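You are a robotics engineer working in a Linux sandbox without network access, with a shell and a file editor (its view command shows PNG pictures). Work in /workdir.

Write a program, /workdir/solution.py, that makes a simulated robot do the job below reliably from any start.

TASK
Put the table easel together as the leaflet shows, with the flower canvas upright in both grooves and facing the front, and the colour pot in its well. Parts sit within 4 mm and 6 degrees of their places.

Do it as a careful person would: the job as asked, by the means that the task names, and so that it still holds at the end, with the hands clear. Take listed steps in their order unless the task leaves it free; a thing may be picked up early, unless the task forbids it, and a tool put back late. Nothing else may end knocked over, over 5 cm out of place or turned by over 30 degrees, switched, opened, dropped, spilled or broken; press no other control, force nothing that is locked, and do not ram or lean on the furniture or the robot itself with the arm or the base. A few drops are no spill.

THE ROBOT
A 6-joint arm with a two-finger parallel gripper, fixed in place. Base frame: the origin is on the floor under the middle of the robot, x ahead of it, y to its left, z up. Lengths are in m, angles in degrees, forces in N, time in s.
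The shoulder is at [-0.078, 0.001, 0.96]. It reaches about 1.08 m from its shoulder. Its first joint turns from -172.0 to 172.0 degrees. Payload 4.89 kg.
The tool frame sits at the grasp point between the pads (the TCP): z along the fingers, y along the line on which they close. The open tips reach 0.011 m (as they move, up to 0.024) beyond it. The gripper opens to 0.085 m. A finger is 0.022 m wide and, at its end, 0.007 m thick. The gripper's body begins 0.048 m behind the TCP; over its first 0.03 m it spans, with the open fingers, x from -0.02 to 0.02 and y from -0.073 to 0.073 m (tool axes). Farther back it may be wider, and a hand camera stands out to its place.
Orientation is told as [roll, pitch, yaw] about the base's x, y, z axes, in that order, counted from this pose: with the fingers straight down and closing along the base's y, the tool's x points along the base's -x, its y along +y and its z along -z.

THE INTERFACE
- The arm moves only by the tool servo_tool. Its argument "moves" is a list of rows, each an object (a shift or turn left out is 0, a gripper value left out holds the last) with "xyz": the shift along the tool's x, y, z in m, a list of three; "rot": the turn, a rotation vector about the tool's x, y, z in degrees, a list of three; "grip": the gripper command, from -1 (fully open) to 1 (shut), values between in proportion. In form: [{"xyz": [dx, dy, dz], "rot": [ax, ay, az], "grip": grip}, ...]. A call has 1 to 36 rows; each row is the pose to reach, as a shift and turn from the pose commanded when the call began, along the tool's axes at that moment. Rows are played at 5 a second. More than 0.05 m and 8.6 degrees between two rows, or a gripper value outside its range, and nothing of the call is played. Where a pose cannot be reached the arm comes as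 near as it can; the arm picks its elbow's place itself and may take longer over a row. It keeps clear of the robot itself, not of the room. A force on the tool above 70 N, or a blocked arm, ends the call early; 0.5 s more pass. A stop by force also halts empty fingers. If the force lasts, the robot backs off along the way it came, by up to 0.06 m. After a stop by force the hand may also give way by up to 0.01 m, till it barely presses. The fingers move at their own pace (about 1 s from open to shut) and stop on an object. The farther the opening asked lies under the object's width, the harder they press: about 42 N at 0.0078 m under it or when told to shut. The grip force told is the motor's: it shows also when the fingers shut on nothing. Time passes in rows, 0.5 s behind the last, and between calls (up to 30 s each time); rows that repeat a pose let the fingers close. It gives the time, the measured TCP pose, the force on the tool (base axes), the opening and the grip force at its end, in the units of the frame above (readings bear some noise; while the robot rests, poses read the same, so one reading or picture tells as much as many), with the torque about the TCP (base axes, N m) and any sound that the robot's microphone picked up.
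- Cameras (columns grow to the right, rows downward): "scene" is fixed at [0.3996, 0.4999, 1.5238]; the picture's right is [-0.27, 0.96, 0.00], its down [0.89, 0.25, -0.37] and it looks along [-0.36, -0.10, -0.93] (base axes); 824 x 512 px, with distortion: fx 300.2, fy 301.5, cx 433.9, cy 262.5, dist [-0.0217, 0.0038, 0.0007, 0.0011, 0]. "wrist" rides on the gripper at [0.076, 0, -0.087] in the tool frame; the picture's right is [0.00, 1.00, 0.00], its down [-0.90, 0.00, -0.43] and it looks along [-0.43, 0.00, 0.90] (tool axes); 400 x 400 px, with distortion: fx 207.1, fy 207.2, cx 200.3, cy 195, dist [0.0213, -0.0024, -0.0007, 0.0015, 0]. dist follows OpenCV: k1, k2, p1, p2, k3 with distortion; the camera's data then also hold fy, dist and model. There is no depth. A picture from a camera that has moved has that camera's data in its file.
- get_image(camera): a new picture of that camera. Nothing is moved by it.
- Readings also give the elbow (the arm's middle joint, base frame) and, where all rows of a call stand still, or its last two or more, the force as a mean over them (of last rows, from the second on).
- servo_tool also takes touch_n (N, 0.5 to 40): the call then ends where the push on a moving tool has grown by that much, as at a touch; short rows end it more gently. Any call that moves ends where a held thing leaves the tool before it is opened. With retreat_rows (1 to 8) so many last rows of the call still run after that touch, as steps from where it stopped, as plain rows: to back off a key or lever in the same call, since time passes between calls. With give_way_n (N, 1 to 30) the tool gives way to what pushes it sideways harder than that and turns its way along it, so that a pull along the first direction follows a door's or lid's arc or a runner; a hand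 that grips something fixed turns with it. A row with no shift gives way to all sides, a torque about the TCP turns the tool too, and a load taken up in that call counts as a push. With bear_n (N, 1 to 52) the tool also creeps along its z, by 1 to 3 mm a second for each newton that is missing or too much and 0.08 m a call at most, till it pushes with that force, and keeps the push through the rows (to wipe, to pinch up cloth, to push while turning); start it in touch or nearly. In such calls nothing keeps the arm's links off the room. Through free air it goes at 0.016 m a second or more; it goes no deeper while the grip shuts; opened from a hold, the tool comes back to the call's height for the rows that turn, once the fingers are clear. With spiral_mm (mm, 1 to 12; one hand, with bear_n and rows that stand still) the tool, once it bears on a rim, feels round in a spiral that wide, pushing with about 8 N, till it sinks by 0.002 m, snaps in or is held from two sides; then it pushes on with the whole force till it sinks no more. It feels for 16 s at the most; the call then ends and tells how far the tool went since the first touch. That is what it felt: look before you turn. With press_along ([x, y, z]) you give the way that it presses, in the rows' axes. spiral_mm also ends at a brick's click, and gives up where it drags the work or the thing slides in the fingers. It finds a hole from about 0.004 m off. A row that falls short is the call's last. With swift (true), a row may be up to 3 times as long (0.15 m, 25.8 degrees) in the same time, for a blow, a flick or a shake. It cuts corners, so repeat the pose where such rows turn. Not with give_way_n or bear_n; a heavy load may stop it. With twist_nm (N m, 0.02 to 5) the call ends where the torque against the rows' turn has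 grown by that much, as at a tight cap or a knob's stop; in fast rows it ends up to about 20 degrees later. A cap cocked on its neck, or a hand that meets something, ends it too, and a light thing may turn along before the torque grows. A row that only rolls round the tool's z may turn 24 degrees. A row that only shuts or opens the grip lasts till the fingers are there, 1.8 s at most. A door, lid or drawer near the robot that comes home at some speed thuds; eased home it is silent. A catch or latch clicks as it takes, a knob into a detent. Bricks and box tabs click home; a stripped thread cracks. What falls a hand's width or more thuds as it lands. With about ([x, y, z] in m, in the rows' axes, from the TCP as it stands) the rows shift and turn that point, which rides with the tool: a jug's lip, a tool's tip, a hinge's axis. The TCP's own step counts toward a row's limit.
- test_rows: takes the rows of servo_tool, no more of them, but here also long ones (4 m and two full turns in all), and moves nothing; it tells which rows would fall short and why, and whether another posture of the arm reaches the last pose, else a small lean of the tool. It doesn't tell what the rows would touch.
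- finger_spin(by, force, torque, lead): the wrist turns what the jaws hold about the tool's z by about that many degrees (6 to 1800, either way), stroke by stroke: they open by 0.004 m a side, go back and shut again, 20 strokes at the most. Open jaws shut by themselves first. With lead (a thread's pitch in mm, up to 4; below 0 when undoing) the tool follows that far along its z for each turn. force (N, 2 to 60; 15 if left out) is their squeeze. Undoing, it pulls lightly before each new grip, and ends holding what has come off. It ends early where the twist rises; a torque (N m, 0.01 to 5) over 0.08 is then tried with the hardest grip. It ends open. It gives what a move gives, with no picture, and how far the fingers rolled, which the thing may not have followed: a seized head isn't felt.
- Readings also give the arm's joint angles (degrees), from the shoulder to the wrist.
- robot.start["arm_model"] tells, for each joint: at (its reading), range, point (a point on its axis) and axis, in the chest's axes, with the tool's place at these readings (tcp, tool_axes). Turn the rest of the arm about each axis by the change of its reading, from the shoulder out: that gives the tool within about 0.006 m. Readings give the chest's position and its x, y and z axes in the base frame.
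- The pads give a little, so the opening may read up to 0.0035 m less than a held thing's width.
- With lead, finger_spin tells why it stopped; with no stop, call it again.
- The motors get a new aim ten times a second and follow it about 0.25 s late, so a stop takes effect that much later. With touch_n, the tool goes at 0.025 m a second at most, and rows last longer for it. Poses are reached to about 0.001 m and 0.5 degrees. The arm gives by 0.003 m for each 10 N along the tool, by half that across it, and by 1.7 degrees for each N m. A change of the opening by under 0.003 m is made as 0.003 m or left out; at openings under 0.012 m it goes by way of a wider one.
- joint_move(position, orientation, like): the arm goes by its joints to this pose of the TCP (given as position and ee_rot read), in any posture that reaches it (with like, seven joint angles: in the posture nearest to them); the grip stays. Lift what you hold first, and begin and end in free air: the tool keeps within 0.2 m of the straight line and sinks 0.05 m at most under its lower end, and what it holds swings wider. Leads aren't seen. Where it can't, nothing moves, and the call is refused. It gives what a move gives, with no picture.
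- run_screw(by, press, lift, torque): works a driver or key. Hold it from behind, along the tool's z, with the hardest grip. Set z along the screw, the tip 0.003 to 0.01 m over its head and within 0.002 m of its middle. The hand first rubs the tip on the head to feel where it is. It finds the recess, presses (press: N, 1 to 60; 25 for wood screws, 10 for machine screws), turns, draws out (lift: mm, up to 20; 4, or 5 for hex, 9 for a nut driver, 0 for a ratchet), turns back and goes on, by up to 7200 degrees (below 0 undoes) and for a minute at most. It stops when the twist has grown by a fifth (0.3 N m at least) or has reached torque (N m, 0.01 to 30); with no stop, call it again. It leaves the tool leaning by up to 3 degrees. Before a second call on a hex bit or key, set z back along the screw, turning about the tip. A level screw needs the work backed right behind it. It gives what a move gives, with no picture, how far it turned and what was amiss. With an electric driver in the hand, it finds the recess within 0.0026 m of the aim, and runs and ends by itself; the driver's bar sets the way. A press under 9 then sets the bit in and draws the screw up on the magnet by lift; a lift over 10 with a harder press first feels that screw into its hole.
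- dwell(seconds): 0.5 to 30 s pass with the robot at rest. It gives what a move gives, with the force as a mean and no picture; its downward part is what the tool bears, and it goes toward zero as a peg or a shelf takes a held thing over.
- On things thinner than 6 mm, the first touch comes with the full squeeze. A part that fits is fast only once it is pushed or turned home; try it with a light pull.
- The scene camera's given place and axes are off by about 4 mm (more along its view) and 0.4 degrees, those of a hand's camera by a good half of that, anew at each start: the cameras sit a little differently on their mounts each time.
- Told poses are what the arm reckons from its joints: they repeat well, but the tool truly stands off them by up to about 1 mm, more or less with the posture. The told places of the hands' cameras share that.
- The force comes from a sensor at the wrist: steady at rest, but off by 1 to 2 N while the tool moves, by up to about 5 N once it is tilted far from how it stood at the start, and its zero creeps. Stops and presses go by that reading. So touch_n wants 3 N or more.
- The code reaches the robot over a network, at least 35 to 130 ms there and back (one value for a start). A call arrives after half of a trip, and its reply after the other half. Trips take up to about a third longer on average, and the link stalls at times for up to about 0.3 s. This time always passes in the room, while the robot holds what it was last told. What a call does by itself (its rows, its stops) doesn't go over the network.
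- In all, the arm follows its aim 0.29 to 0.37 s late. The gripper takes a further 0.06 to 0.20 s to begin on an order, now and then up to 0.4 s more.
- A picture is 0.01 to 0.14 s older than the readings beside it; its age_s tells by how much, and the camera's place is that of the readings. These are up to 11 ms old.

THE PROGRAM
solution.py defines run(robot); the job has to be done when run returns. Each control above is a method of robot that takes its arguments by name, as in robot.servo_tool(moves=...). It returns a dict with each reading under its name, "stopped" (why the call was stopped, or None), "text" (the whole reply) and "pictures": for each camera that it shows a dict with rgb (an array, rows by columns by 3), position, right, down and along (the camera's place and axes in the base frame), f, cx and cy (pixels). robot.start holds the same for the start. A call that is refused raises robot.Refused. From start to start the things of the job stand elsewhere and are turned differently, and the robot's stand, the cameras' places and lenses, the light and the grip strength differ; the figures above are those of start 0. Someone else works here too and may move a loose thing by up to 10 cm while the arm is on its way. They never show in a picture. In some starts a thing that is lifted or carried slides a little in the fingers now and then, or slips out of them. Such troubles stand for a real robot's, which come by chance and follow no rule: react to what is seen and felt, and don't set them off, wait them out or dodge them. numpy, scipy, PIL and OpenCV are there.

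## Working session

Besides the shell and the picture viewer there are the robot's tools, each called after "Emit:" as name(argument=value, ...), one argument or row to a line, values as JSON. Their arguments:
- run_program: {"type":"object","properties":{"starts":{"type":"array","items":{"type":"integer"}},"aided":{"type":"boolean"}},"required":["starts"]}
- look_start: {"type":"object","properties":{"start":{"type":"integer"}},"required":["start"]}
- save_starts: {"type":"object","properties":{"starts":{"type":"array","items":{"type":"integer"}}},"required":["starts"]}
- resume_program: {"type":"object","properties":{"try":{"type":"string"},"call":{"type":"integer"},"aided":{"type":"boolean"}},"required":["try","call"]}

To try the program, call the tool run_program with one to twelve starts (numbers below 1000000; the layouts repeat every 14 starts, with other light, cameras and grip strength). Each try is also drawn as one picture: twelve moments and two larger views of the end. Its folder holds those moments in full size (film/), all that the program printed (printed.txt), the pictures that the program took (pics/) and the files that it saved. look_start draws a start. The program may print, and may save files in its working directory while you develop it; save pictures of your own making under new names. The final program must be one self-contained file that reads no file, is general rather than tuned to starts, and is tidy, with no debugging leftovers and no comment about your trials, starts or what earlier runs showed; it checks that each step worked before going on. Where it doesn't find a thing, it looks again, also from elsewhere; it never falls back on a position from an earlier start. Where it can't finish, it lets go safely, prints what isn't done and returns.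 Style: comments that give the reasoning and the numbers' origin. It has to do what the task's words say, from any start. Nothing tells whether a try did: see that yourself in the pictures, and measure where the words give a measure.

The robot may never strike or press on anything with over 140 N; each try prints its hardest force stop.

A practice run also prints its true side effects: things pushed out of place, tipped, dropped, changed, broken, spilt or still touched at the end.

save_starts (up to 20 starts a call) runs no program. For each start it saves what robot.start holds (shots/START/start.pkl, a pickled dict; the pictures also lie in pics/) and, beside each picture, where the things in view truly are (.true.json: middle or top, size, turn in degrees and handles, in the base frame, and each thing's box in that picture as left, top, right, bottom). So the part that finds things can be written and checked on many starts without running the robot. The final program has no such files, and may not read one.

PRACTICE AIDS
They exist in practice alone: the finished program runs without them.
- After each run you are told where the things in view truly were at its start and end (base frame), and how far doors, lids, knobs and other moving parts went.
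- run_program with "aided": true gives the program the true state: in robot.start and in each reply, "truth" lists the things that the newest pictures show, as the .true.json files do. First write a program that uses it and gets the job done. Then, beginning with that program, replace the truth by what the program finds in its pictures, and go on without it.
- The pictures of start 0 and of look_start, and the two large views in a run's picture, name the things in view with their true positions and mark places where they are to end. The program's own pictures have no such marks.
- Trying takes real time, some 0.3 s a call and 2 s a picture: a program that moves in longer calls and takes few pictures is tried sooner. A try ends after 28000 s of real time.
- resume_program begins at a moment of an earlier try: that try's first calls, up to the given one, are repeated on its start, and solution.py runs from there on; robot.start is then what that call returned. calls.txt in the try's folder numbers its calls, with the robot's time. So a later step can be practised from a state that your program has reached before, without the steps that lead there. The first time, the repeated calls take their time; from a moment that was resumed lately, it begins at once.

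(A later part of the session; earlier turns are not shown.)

View /workdir/tmp/a.png

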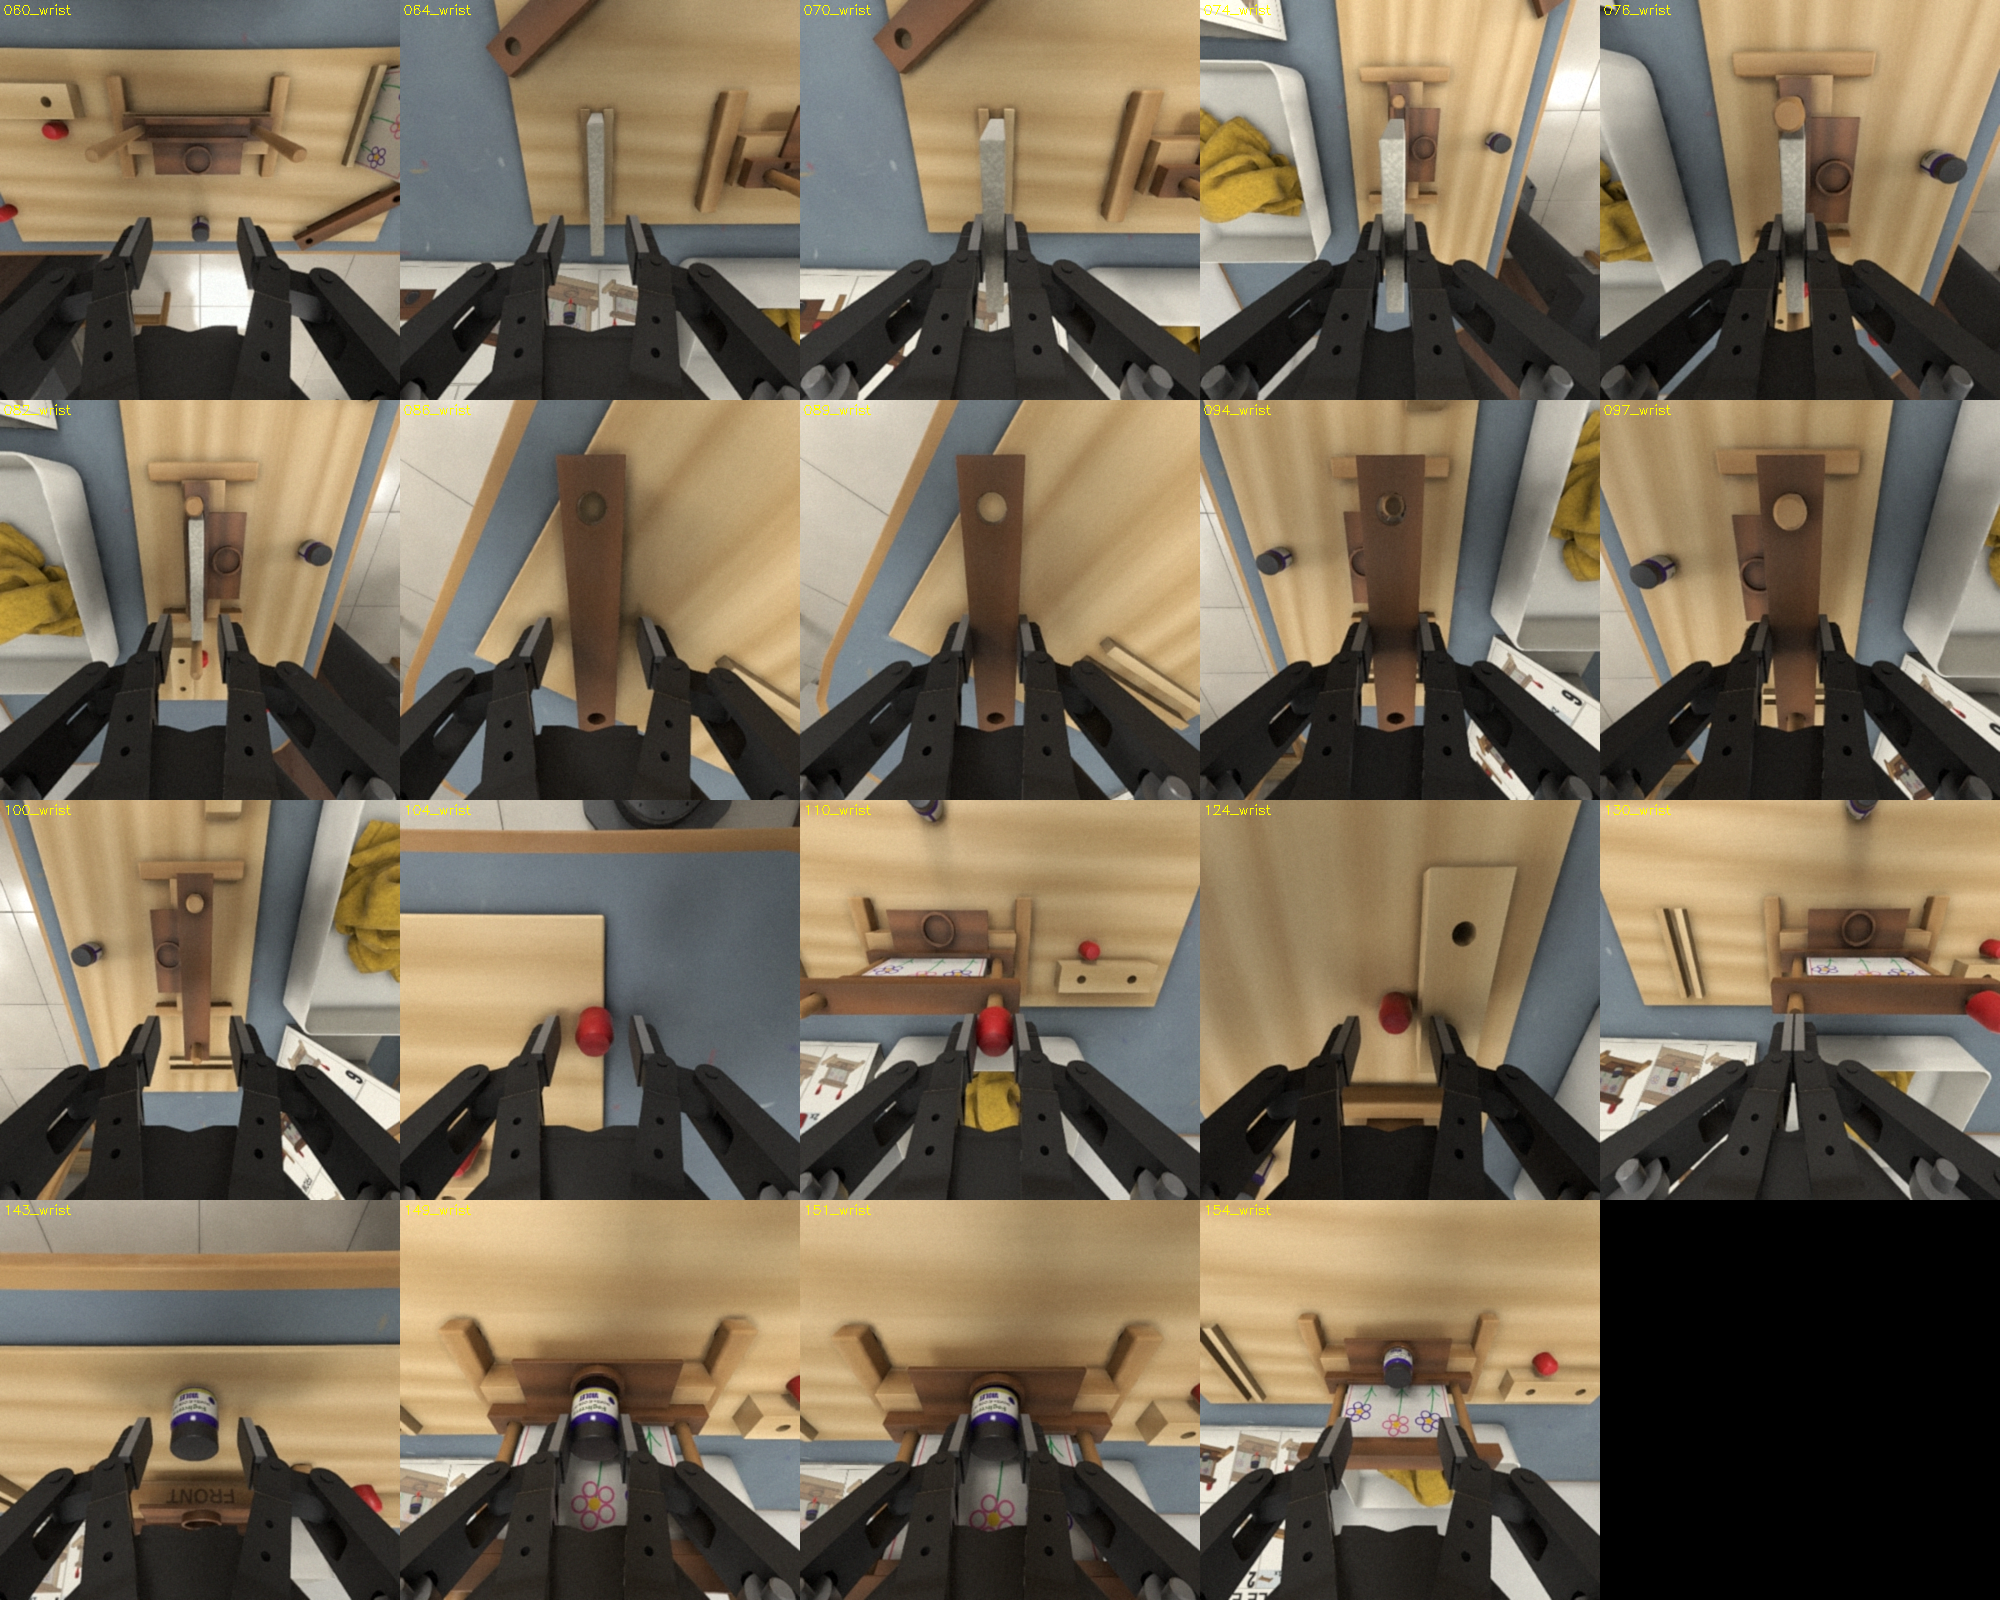

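Emit:
save_starts(
  starts=[15,16,18,19,20,21,23,26,27,29,30,32,33,34,35,37,40,41,14,17],
)

```text
shots/15: start.pkl, pics/000_scene.true.json, pics/000_wrist.true.json
shots/16: start.pkl, pics/000_scene.true.json, pics/000_wrist.true.json
shots/18: start.pkl, pics/000_scene.true.json, pics/000_wrist.true.json
shots/19: start.pkl, pics/000_scene.true.json, pics/000_wrist.true.json
shots/20: start.pkl, pics/000_scene.true.json, pics/000_wrist.true.json
shots/21: start.pkl, pics/000_scene.true.json, pics/000_wrist.true.json
shots/23: start.pkl, pics/000_scene.true.json, pics/000_wrist.true.json
shots/26: start.pkl, pics/000_scene.true.json, pics/000_wrist.true.json
shots/27: start.pkl, pics/000_scene.true.json, pics/000_wrist.true.json
shots/29: start.pkl, pics/000_scene.true.json, pics/000_wrist.true.json
shots/30: start.pkl, pics/000_scene.true.json, pics/000_wrist.true.json
shots/32: start.pkl, pics/000_scene.true.json, pics/000_wrist.true.json
shots/33: start.pkl, pics/000_scene.true.json, pics/000_wrist.true.json
shots/34: start.pkl, pics/000_scene.true.json, pics/000_wrist.true.json
shots/35: start.pkl, pics/000_scene.true.json, pics/000_wrist.true.json
shots/37: start.pkl, pics/000_scene.true.json, pics/000_wrist.true.json
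shots/40: start.pkl, pics/000_scene.true.json, pics/000_wrist.true.json
shots/41: start.pkl, pics/000_scene.true.json, pics/000_wrist.true.json
shots/14: start.pkl, pics/000_scene.true.json, pics/000_wrist.true.json
shots/17: start.pkl, pics/000_scene.true.json, pics/000_wrist.true.json
```

Emit:
save_starts(
  starts=[22,24,25,28,31,36,38,39,43,44,46,47,48,49,51,54,55,57,58,60],
)

```text
shots/22: start.pkl, pics/000_scene.true.json, pics/000_wrist.true.json
shots/24: start.pkl, pics/000_scene.true.json, pics/000_wrist.true.json
shots/25: start.pkl, pics/000_scene.true.json, pics/000_wrist.true.json
shots/28: start.pkl, pics/000_scene.true.json, pics/000_wrist.true.json
shots/31: start.pkl, pics/000_scene.true.json, pics/000_wrist.true.json
shots/36: start.pkl, pics/000_scene.true.json, pics/000_wrist.true.json
shots/38: start.pkl, pics/000_scene.true.json, pics/000_wrist.true.json
shots/39: start.pkl, pics/000_scene.true.json, pics/000_wrist.true.json
shots/43: start.pkl, pics/000_scene.true.json, pics/000_wrist.true.json
shots/44: start.pkl, pics/000_scene.true.json, pics/000_wrist.true.json
shots/46: start.pkl, pics/000_scene.true.json, pics/000_wrist.true.json
shots/47: start.pkl, pics/000_scene.true.json, pics/000_wrist.true.json
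shots/48: start.pkl, pics/000_scene.true.json, pics/000_wrist.true.json
shots/49: start.pkl, pics/000_scene.true.json, pics/000_wrist.true.json
shots/51: start.pkl, pics/000_scene.true.json, pics/000_wrist.true.json
shots/54: start.pkl, pics/000_scene.true.json, pics/000_wrist.true.json
shots/55: start.pkl, pics/000_scene.true.json, pics/000_wrist.true.json
shots/57: start.pkl, pics/000_scene.true.json, pics/000_wrist.true.json
shots/58: start.pkl, pics/000_scene.true.json, pics/000_wrist.true.json
shots/60: start.pkl, pics/000_scene.true.json, pics/000_wrist.true.json
```

```bash
cd /workdir; python3 - <<'E'
import cv2,numpy as np,os
S=[s for s in sorted(map(int,os.listdir('shots'))) if s>13 and s%14 in (1,2,4,5,6,7,9,12,13)]
ims=[cv2.resize(cv2.imread(f'shots/{s}/pics/000_wrist.png')[:330,70:],(264,264),interpolation=cv2.INTER_AREA) for s in S][:30]
for im,s in zip(ims,S): cv2.putText(im,str(s),(3,14),0,.5,(0,255,255),1)
cv2.imwrite('tmp/a.png',np.vstack([np.hstack(ims[i:i+6]) for i in range(0,30,6)]))
E
```

```text
(no output)
```

View /workdir/tmp/a.png

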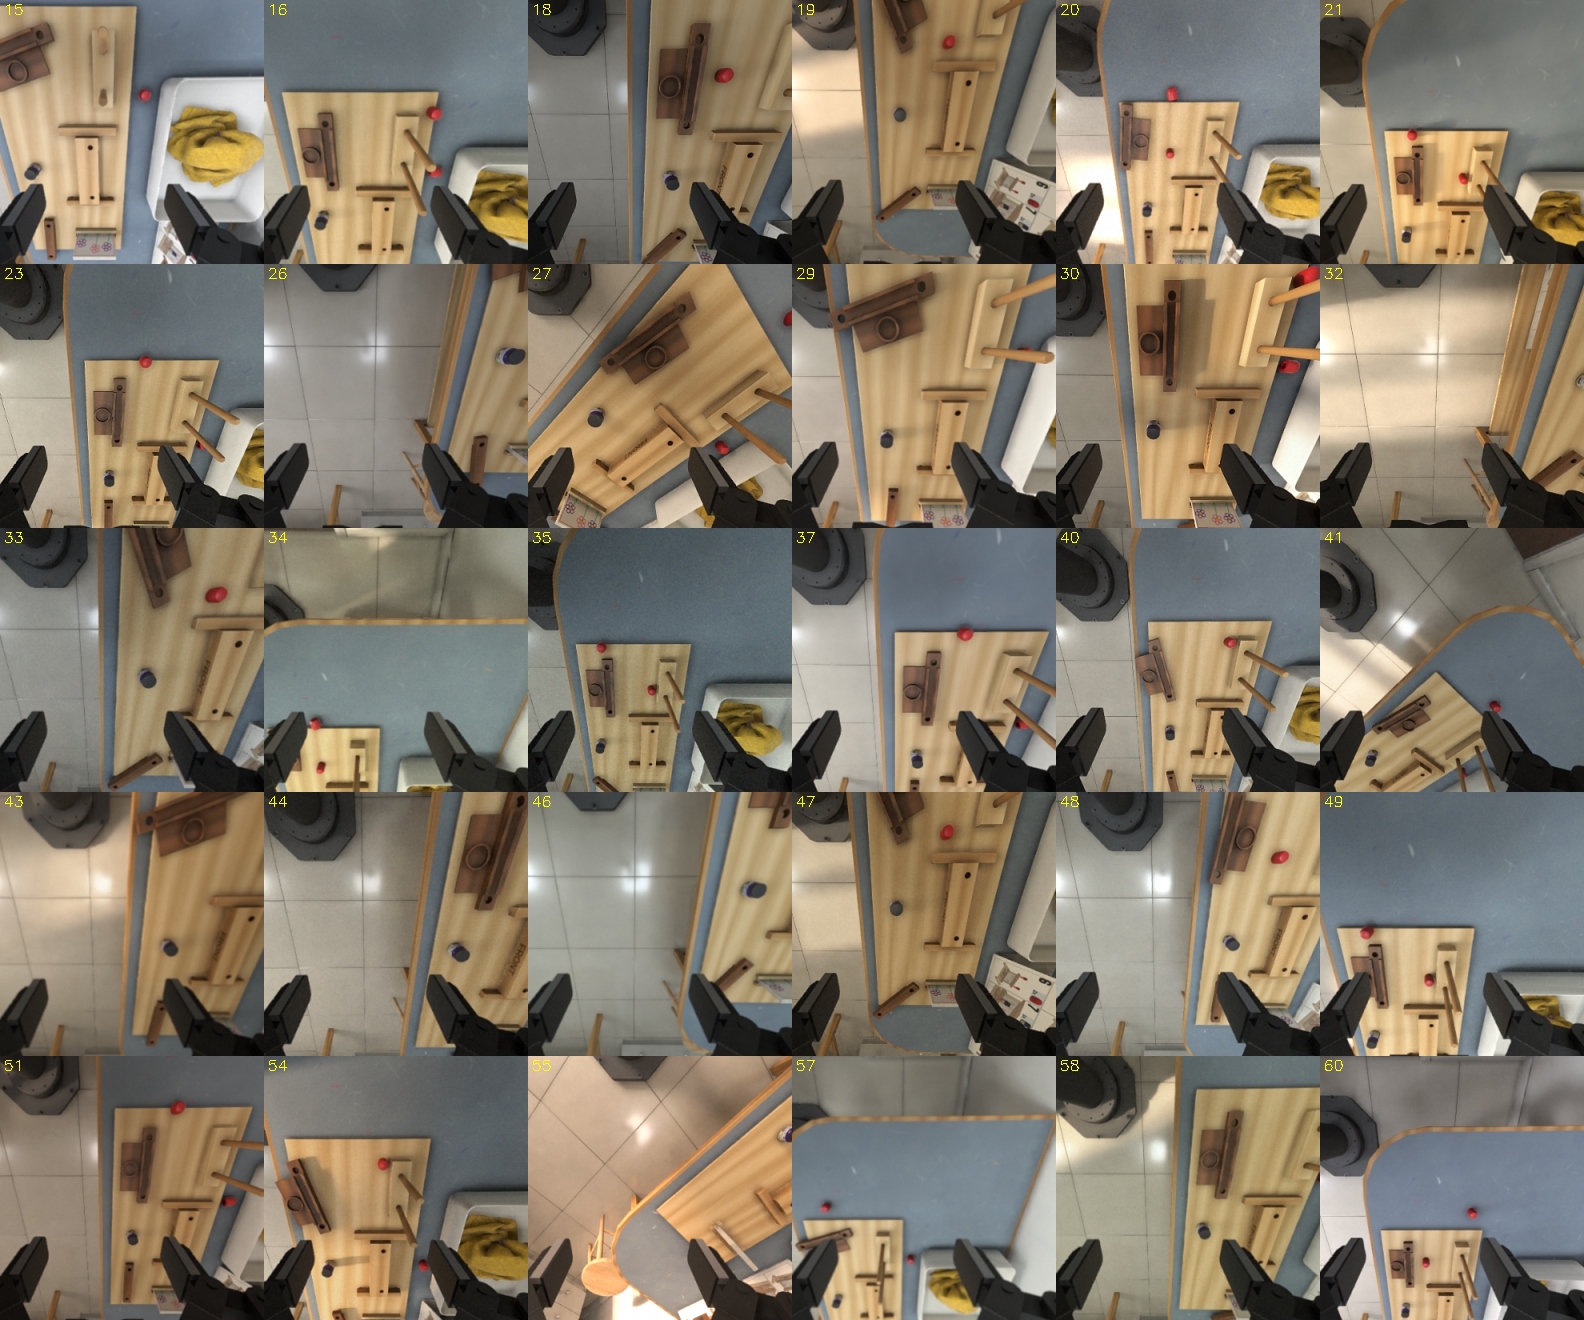

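```bash
cd /workdir && ls && ls src tmp runs && cat src/a_geometry.py
```

```text
pics
runs
shots
solution.py
src
start0
tmp
runs:
002_start1
003_start6
004_start9
005_start2
006_start7
007_start7

src:
a_geometry.py

tmp:
a.png
b.png
c9.npy
cal.py
dims.py
h.py
k.py
k2.py
lib0.py
lib1.py
m.py
meas.py
meas2.py
mont.py
sc0.png
sc12.png
sc4.png
sc8.png
tri.py
wr.png
import itertools

import cv2
import numpy as np
from scipy import ndimage
from scipy.spatial.transform import Rotation

MM = 0.001
X, Y, Z = np.eye(3)


class Trouble(Exception):
    """A step did not work out; the caller may look again and retry."""


# ----------------------------------------------------------------------------
# Rigid frames, as 4 x 4 matrices
# ----------------------------------------------------------------------------

def frame(origin=(0, 0, 0), axes=np.eye(3)):
    pose = np.eye(4)
    pose[:3, :3], pose[:3, 3] = axes, origin
    return pose


def shift(x=0.0, y=0.0, z=0.0):
    return frame((x, y, z))


def turn(axis, degrees):
    return frame(axes=Rotation.from_rotvec(np.radians(degrees) * np.asarray(axis, float)).as_matrix())


def twist(six):
    """A shift (m) and a rotation vector (rad) as a frame."""
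    return frame(six[:3], Rotation.from_rotvec(six[3:]).as_matrix())


def untwist(pose):
    return np.r_[pose[:3, 3], Rotation.from_matrix(pose[:3, :3]).as_rotvec()]


def inverse(pose):
    return frame(-pose[:3, :3].T @ pose[:3, 3], pose[:3, :3].T)


def apply(pose, points):
    return np.asarray(points) @ pose[:3, :3].T + pose[:3, 3]


def unit(vectors):
    return vectors / np.maximum(np.linalg.norm(vectors, axis=-1, keepdims=True), 1e-12)


def heading(pose):
    """The direction of the frame's x axis seen from above, in degrees."""
    return np.degrees(np.arctan2(pose[1, 0], pose[0, 0]))


def angle(a, b):
    return np.degrees(np.arccos(np.clip(unit(a) @ unit(b), -1, 1)))


def apart(a, b):
    return np.linalg.norm(a[:3, 3] - b[:3, 3])


def upended(pose, direction):
    """The frame swung the short way, about its origin, till its z points along direction."""
    swing = Rotation.align_vectors([direction], [pose[:3, 2]])[0]
    return frame(pose[:3, 3], swing.as_matrix() @ pose[:3, :3])


# ----------------------------------------------------------------------------
# Solid models, which serve both to find things in pictures and to keep clear of them
# ----------------------------------------------------------------------------

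class Shape:
    """A union of simple solids, given in mm.

    boxes:  (x0, x1, y0, y1, z0, z1)
    lathes: (x, y, outline), convex bodies turned about z; outline lists (radius, z) upward
    rims:   (x, y, z, radius), the mouths of holes
    """

    def __init__(self, boxes=(), lathes=(), rims=(), spacing=3.0):
        self.boxes = np.array(boxes, float).reshape(-1, 3, 2) * MM
        self.lathes = [(np.array([x, y, 0.0]) * MM, np.array(outline, float) * MM) for x, y, outline in lathes]
        self.rims = np.array(rims, float).reshape(-1, 4) * MM
        self.spacing = spacing * MM
        self.sharp = self._sharp_edges()
        self.hulls = [np.array(list(itertools.product(*box))) for box in self.boxes]
        self.hulls += [np.vstack([self._ring(centre + z * Z, r, 16)[0] for r, z in outline])
                       for centre, outline in self.lathes]
        self.corners = np.vstack(self.hulls)
        self.middle = (self.corners.min(0) + self.corners.max(0)) / 2
        self.radius = np.linalg.norm(self.corners - self.middle, axis=1).max()

    def _ring(self, centre, radius, count=None):
        count = count or max(24, int(2 * np.pi * radius / self.spacing))
        phi = np.arange(count) * 2 * np.pi / count
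        outward = np.c_[np.cos(phi), np.sin(phi), 0 * phi]
        return centre + radius * outward, np.cross(Z, outward)

    def _sharp_edges(self):
        """Points and tangents along the rims and along those box edges that are no flat seams."""
        found = [self._ring(rim[:3], rim[3]) for rim in self.rims]
        for box, k in itertools.product(self.boxes, range(3)):
            i, j = (k + 1) % 3, (k + 2) % 3
            count = max(1, round((box[k, 1] - box[k, 0]) / self.spacing))
            for a, b in itertools.product(box[i], box[j]):
                points = np.zeros((count, 3))
                points[:, i], points[:, j] = a, b
                points[:, k] = box[k, 0] + (np.arange(count) + 0.5) / count * (box[k, 1] - box[k, 0])
                # At a true edge one or three of the four quadrants round it are solid.
                solid = sum(self.distance(points + 0.1 * MM * (u * np.eye(3)[i] + v * np.eye(3)[j])) < 0
                            for u in (-1, 1) for v in (-1, 1))
                points = points[solid % 2 == 1]
                found.append((points, np.tile(np.eye(3)[k], (len(points), 1))))
        return found

    def _turned_edges(self, centre, outline, eye):
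        """Where a lathe turns away from the eye, and its sharp circles that face the eye."""
        profile = np.vstack([[0, outline[0, 1]], outline, [0, outline[-1, 1]]])
        normals = unit(np.diff(profile, axis=0) @ [[0, -1], [1, 0]])
        eye = eye - centre
        for k, (r, z) in enumerate(outline):
            points, tangents = self._ring(z * Z, r)
            radial = np.cross(tangents, Z) @ eye - r
            below, above = (n[0] * radial + n[1] * (eye[2] - z) > 0 for n in normals[k:k + 2])
            keep = below | above if normals[k] @ normals[k + 1] < 0.6 else below ^ above
            yield centre + points[keep], tangents[keep]
        for (r0, z0), (r1, z1), n in zip(outline, outline[1:], normals[1:]):
            cosine = (r0 - n[1] * (eye[2] - z0) / max(n[0], 1e-6)) / max(np.hypot(*eye[:2]), 1e-6)
            if abs(cosine) < 1:
                for phi in np.arctan2(eye[1], eye[0]) + np.arccos(cosine) * np.array([-1, 1]):
                    outward = np.array([np.cos(phi), np.sin(phi), 0])
                    start, run = r0 * outward + z0 * Z, (r1 - r0) * outward + (z1 - z0) * Z
                    count = max(1, round(np.linalg.norm(run) / self.spacing))
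                    yield (centre + start + np.outer((np.arange(count) + 0.5) / count, run),
                           np.tile(unit(run), (count, 1)))

    def edges(self, eye):
        """Points and tangents of the edges that show from the eye (all in the shape's frame)."""
        found = list(self.sharp)
        for centre, outline in self.lathes:
            found += self._turned_edges(centre, outline, eye)
        points, tangents = (np.vstack(column) for column in zip(*found))
        seen = ~self.hides(points, eye, boxes_only=True)
        return points[seen], tangents[seen]

    def hides(self, points, eye, margin=-0.05 * MM, boxes_only=False):
        """Which of the points lie behind this shape, grown by the margin, as seen from the eye."""
        boxes = [*self.boxes] if boxes_only else [np.c_[hull.min(0), hull.max(0)] for hull in self.hulls]
        hidden = np.zeros(len(points), bool)
        rays = eye - points
        rays[np.abs(rays) < 1e-9] = 1e-9
        for box in boxes:
            a, b = (box[:, 0] - margin - points) / rays, (box[:, 1] + margin - points) / rays
            enter, leave = np.minimum(a, b).max(1), np.maximum(a, b).min(1)
            hidden |= (enter < leave) & (leave > 0) & (enter < 1)
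        return hidden

    def distance(self, points):
        """From each point to the shape, negative inside; lathes count as their enclosing cylinders."""
        nearest = np.full(points.shape[:-1], np.inf)
        gaps = [np.maximum(box[:, 0] - points, points - box[:, 1]) for box in self.boxes]
        for centre, outline in self.lathes:
            radial = np.linalg.norm((points - centre)[..., :2], axis=-1) - outline[:, 0].max()
            axial = np.maximum(outline[0, 1] - points[..., 2], points[..., 2] - outline[-1, 1])
            gaps.append(np.stack([radial, axial], -1))
        for gap in gaps:
            nearest = np.minimum(nearest, np.linalg.norm(np.maximum(gap, 0), axis=-1) + np.minimum(gap.max(-1), 0))
        return nearest
```

```bash
cd /workdir && cat tmp/dims.py && cat tmp/lib1.py && cat tmp/mont.py
```

```text
import sys,pickle
exec(open('src/a_geometry.py').read())
from scipy.optimize import least_squares
np.set_printoptions(precision=2,suppress=True,linewidth=200)
L=[l for l in pickle.load(open('runs/004_start9/log.pkl','rb')) if l['name']!='hand']
M0=frame((.0757,0,-.087),np.array([[0,1,0],[-.9026,0,-.4305],[-.4305,0,.9026]]).T)
class Shot:
    def __init__(s,l):
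        p=l['pic'];K=np.array([[p['f'],0,p['cx']],[0,p['fy'],p['cy']],[0,0,1]])
        mx,my=cv2.initUndistortRectifyMap(K,np.array(p['dist']),None,K,(400,400),cv2.CV_32FC1)
        s.rgb=cv2.remap(p['rgb'],mx,my,cv2.INTER_CUBIC,borderMode=cv2.BORDER_REPLICATE).astype(np.float32);s.K=K
        R=Rotation.from_matrix(np.array([p['right'],p['down'],p['along']]).T).as_matrix()
        s.tool=frame(l['p'],R@M0[:3,:3].T)
        g=s.rgb;hand=((g.max(2)-g.min(2))<22)&(np.arange(400)[:,None]>225)&(g.max(2)<175);s.hand=cv2.dilate(hand.astype(np.uint8),np.ones((7,7)))>0
    def proj(s,P,c):
        q=apply(inverse(s.tool@M0@twist(c)),P);return q[:,:2]/q[:,2:]*[s.K[0,0],s.K[1,1]]+s.K[:2,2]
S=[Shot(l) for l in L]
def match(s,P,T,c,R):
    uv=s.proj(P,c);t=unit(s.proj(P+T*1e-4,c)-uv);n=t[:,::-1]*[1,-1]
    ok=(uv>6).all(1)&(uv<394).all(1);i=np.clip(uv,0,399).round().astype(int);ok&=~s.hand[i[:,1],i[:,0]]
    o=np.arange(-R-1.5,R+1.51,.25)
    pr=0
    for a in(-1,0,1):
        g=(uv[:,None]+o[None,:,None]*n[:,None]+a*t[:,None]).astype(np.float32);pr=pr+cv2.remap(s.rgb,g[...,0],g[...,1],cv2.INTER_CUBIC)/3
    d=np.linalg.norm(ndimage.gaussian_filter1d(pr,2.,axis=1,order=1),axis=2)*4
    pk=np.zeros_like(d);pk[:,6:-6]=np.where((d[:,6:-6]>=d[:,5:-7])&(d[:,6:-6]>d[:,7:-5]),d[:,6:-6],0)
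    k=np.clip((pk*np.exp(-.5*(o/R*1.5)**2)).argmax(1),1,len(o)-2);r=np.arange(len(k));a,b,e=d[r,k-1],d[r,k],d[r,k+1]
    off=o[k]+.125*(a-e)/np.minimum(a-2*b+e,-1e-6);w=np.clip((pk[r,k]-3)/10,0,1)*ok
    return uv+n*np.where(w>0,off,0)[:,None],n,w
def B(hx,y0,y1,z0,z1): return (-hx,hx,y0,y1,z0,z1)
MODELS={
'foot':(dict(hx=95,y0=-34.5,y1=18.5,rx=115,ry0=-74,ry1=61,rz=22,hs=72,hr=6.3),lambda d:Shape([B(d['hx'],d['y0'],d['y1'],0,36),(d['hx'],d['rx'],d['ry0'],d['ry1'],0,d['rz']),(-d['rx'],-d['hx'],d['ry0'],d['ry1'],0,d['rz'])],rims=[(k*d['hs'],0,36,d['hr']) for k in(-1,1)]),shift(.595,.5957,.749),[1,2,3,4,5,6]),
'ledge':(dict(hx=92,hy=14,h=14,rx=62,gy=7,tx=60,ty=-62,tz=4,wy=-41,wr=20,wi=16.6,wz=13,hs=72,hr=6.7),lambda d:Shape([B(d['hx'],-d['hy'],d['hy'],0,d['h']),B(d['rx'],d['gy'],d['hy'],d['h'],20),B(d['rx'],-d['hy'],-d['gy'],d['h'],20),B(d['tx'],d['ty'],-d['hy'],0,d['tz'])],[(0,d['wy'],[(d['wr'],d['tz']+.01),(d['wr'],d['wz'])])],[(k*d['hs'],0,d['h'],d['hr']) for k in(-1,1)]+[(0,d['wy'],d['wz'],d['wi'])]),shift(.395,.467,.749),[6,8,10,11,12,26,27]),
'bar':(dict(hx=92,hy=14,h=6,rx=62,hs=72,hr=6.7),lambda d:Shape([B(d['hx'],-d['hy'],d['hy'],d['h'],20),B(d['rx'],7,d['hy'],0,d['h']),B(d['rx'],-d['hy'],-7,0,d['h'])],rims=[(k*d['hs'],0,20,d['hr']) for k in(-1,1)]),shift(.795,.447,.749),[15,16,17,5]),
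'pot':(dict(r=15.4,h1=25,h2=28,rl=14.3,h=39.5),lambda d:Shape([],[(0,0,[(d['r'],0),(d['r'],d['h1'])]),(0,0,[(d['rl'],d['h2']),(d['rl'],d['h'])])]),shift(.595,.447,.749),[13,14,3,4]),
'knob':(dict(r=12,h1=22,rt=9,h=28),lambda d:Shape([],[(0,0,[(d['r'],0),(d['r'],d['h1']),(d['rt'],d['h'])])],spacing=2),shift(.267,.521,.749),[23,24,25,11,12]),
'stand':(dict(hx=62,hy=20,h=30),lambda d:Shape([B(d['hx'],-d['hy'],d['hy'],0,d['h'])]),shift(.37,.627,.749),[25,26,27,21,22]),
'canvas':(dict(hx=60,hy=6,h=90,sx=65,s0=7,s1=13,sh=14),lambda d:Shape([B(d['hx'],-d['hy'],d['hy'],0,d['h']),B(d['sx'],d['s0'],d['s1'],0,d['sh']),B(d['sx'],-d['s1'],-d['s0'],0,d['sh'])]),shift(.835,.602,.749)@turn(Z,-90),[18,19,20,16]),
}
c=np.array([.0003,-.0028,.0008,-.0013,.0007,.0034]);tiles=[]
for name,(d,mk,pose,idx) in MODELS.items():
    keys=list(d);d0=dict(d)
    for R in (3,3,2,2,1.5,1.5,1.2,1.2):
        sh=mk(d);rows=[];res=[];W=[]
        alt=[mk({**d,k:d[k]+.001}) for k in keys]
        for i in idx:
            s=S[i];eye=apply(inverse(pose),(s.tool@M0@twist(c))[:3,3]);P,T=sh.edges(eye);Pw=apply(pose,P)
            tg,n,w=match(s,Pw,T@pose[:3,:3].T,c,R);r=((s.proj(Pw,c)-tg)*n).sum(1);J=[]
            for a in alt:
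                P2=a.edges(eye)[0]
                J.append((((s.proj(apply(pose,P2),c)-tg)*n).sum(1)-r)/.001 if len(P2)==len(P) else 0*r)
            for k in (0,1,2,5):
                J.append((((s.proj(apply(pose@twist(np.eye(6)[k]*1e-6),P),c)-tg)*n).sum(1)-r)/1e-3)
            rows.append(np.array(J).T);res.append(r);W.append(w/(1+(r/(.4*R))**2))
        J=np.vstack(rows);r=np.concatenate(res);w=np.concatenate(W);J[np.abs(J)>50]=0
        st=-np.linalg.solve(J.T@(J*w[:,None])+np.eye(J.shape[1])*.5,J.T@(w*r))
        for k,v in zip(keys,st): d[k]+=v
        pose=pose@twist(np.r_[st[-4:-1],0,0,st[-1]]*1e-3)
    print(name,{k:round(float(v),1) for k,v in d.items()},pose[:3,3]*1000,round(heading(pose),2),'rms',np.sqrt((w*r*r).sum()/w.sum()))
    for i in idx[:3]:
        s=S[i];P,T=mk(d).edges(apply(inverse(pose),(s.tool@M0@twist(c))[:3,3]));uv=s.proj(apply(pose,P),c)
        lo=np.clip(uv.min(0)-8,0,399).astype(int);hi=np.clip(uv.max(0)+8,0,399).astype(int);z=min(500/(hi-lo)[0],280/(hi-lo)[1])
        im=cv2.resize(s.rgb[lo[1]:hi[1],lo[0]:hi[0],::-1].clip(0,255).astype(np.uint8),None,fx=z,fy=z,interpolation=cv2.INTER_CUBIC)
        for u in (uv-lo+.5)*z-.5: cv2.circle(im,tuple(u.round().astype(int).tolist()),1,(255,255,0),-1)
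        tiles.append(np.pad(im,((0,282-im.shape[0]),(0,502-im.shape[1]),(0,0))))
cv2.imwrite('tmp/a.png',np.vstack([np.hstack(tiles[i:i+3]) for i in range(0,len(tiles),3)]))
def G(w): return 1-2*w/.085
class A2(Arm):
    def mv(s,p=None,R=None,**k):
        p=s.cp.copy() if p is None else p; R=s.cR.copy() if R is None else R
        s.sync(); return s.go(p,R,**k)
    def grip(s,w):
        o=s.r.servo_tool(moves=[{'grip':max(-1,min(1,G(w)))}]); s.take(o); print('GRIP',w,o['clock'],o['finger_gap'],o['finger_force'],o['wrist_force'],o['position'],o['stopped'])
    def rel(s,d,**k):
        o=s.r.servo_tool(moves=[{'xyz':(s.R.T@np.array(x)).tolist()} for x in d],**k); s.take(o); s.sync()
        print('REL',k,o['clock'],o['position'],o['ee_rot'],o['wrist_force'],o['torque'],o['finger_gap'],o['stopped'],[l for l in o['text'].split('\n') if l.split(':')[0] not in ('clock','position','ee_rot','wrist_force','torque','finger_gap','finger_force','joint angles','elbow','chest position','chest axes',"joints allow a turn about the tool's z of")]);return o
    def down(s,d,f,step=.003):
        n=int(np.ceil(d/step)); return s.rel([[0,0,-d*(i+1)/n] for i in range(n)],touch_n=f)
    def tr(s,name):
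        o=s.snap(name); print('TRUTH',[(t['name'],t['centre'],t['yaw'],t['tilt']) for t in o.get('truth',[]) if name in t['name']])
import sys,cv2,numpy as np,glob
out=sys.argv[1]; sc=float(sys.argv[2]); n=int(sys.argv[3]); fs=sys.argv[4:]
ims=[]
for f in fs:
    im=cv2.imread(f); im=cv2.resize(im,None,fx=sc,fy=sc,interpolation=cv2.INTER_CUBIC if sc>1 else cv2.INTER_AREA)
    cv2.putText(im,f.split('/')[-1][:-4],(3,14),0,.45,(0,255,255),1); ims.append(im)
h=max(i.shape[0] for i in ims);w=max(i.shape[1] for i in ims)
ims=[np.pad(i,((0,h-i.shape[0]),(0,w-i.shape[1]),(0,0))) for i in ims]
while len(ims)%n: ims.append(ims[0]*0)
cv2.imwrite(out,np.vstack([np.hstack(ims[i:i+n]) for i in range(0,len(ims),n)]))
```

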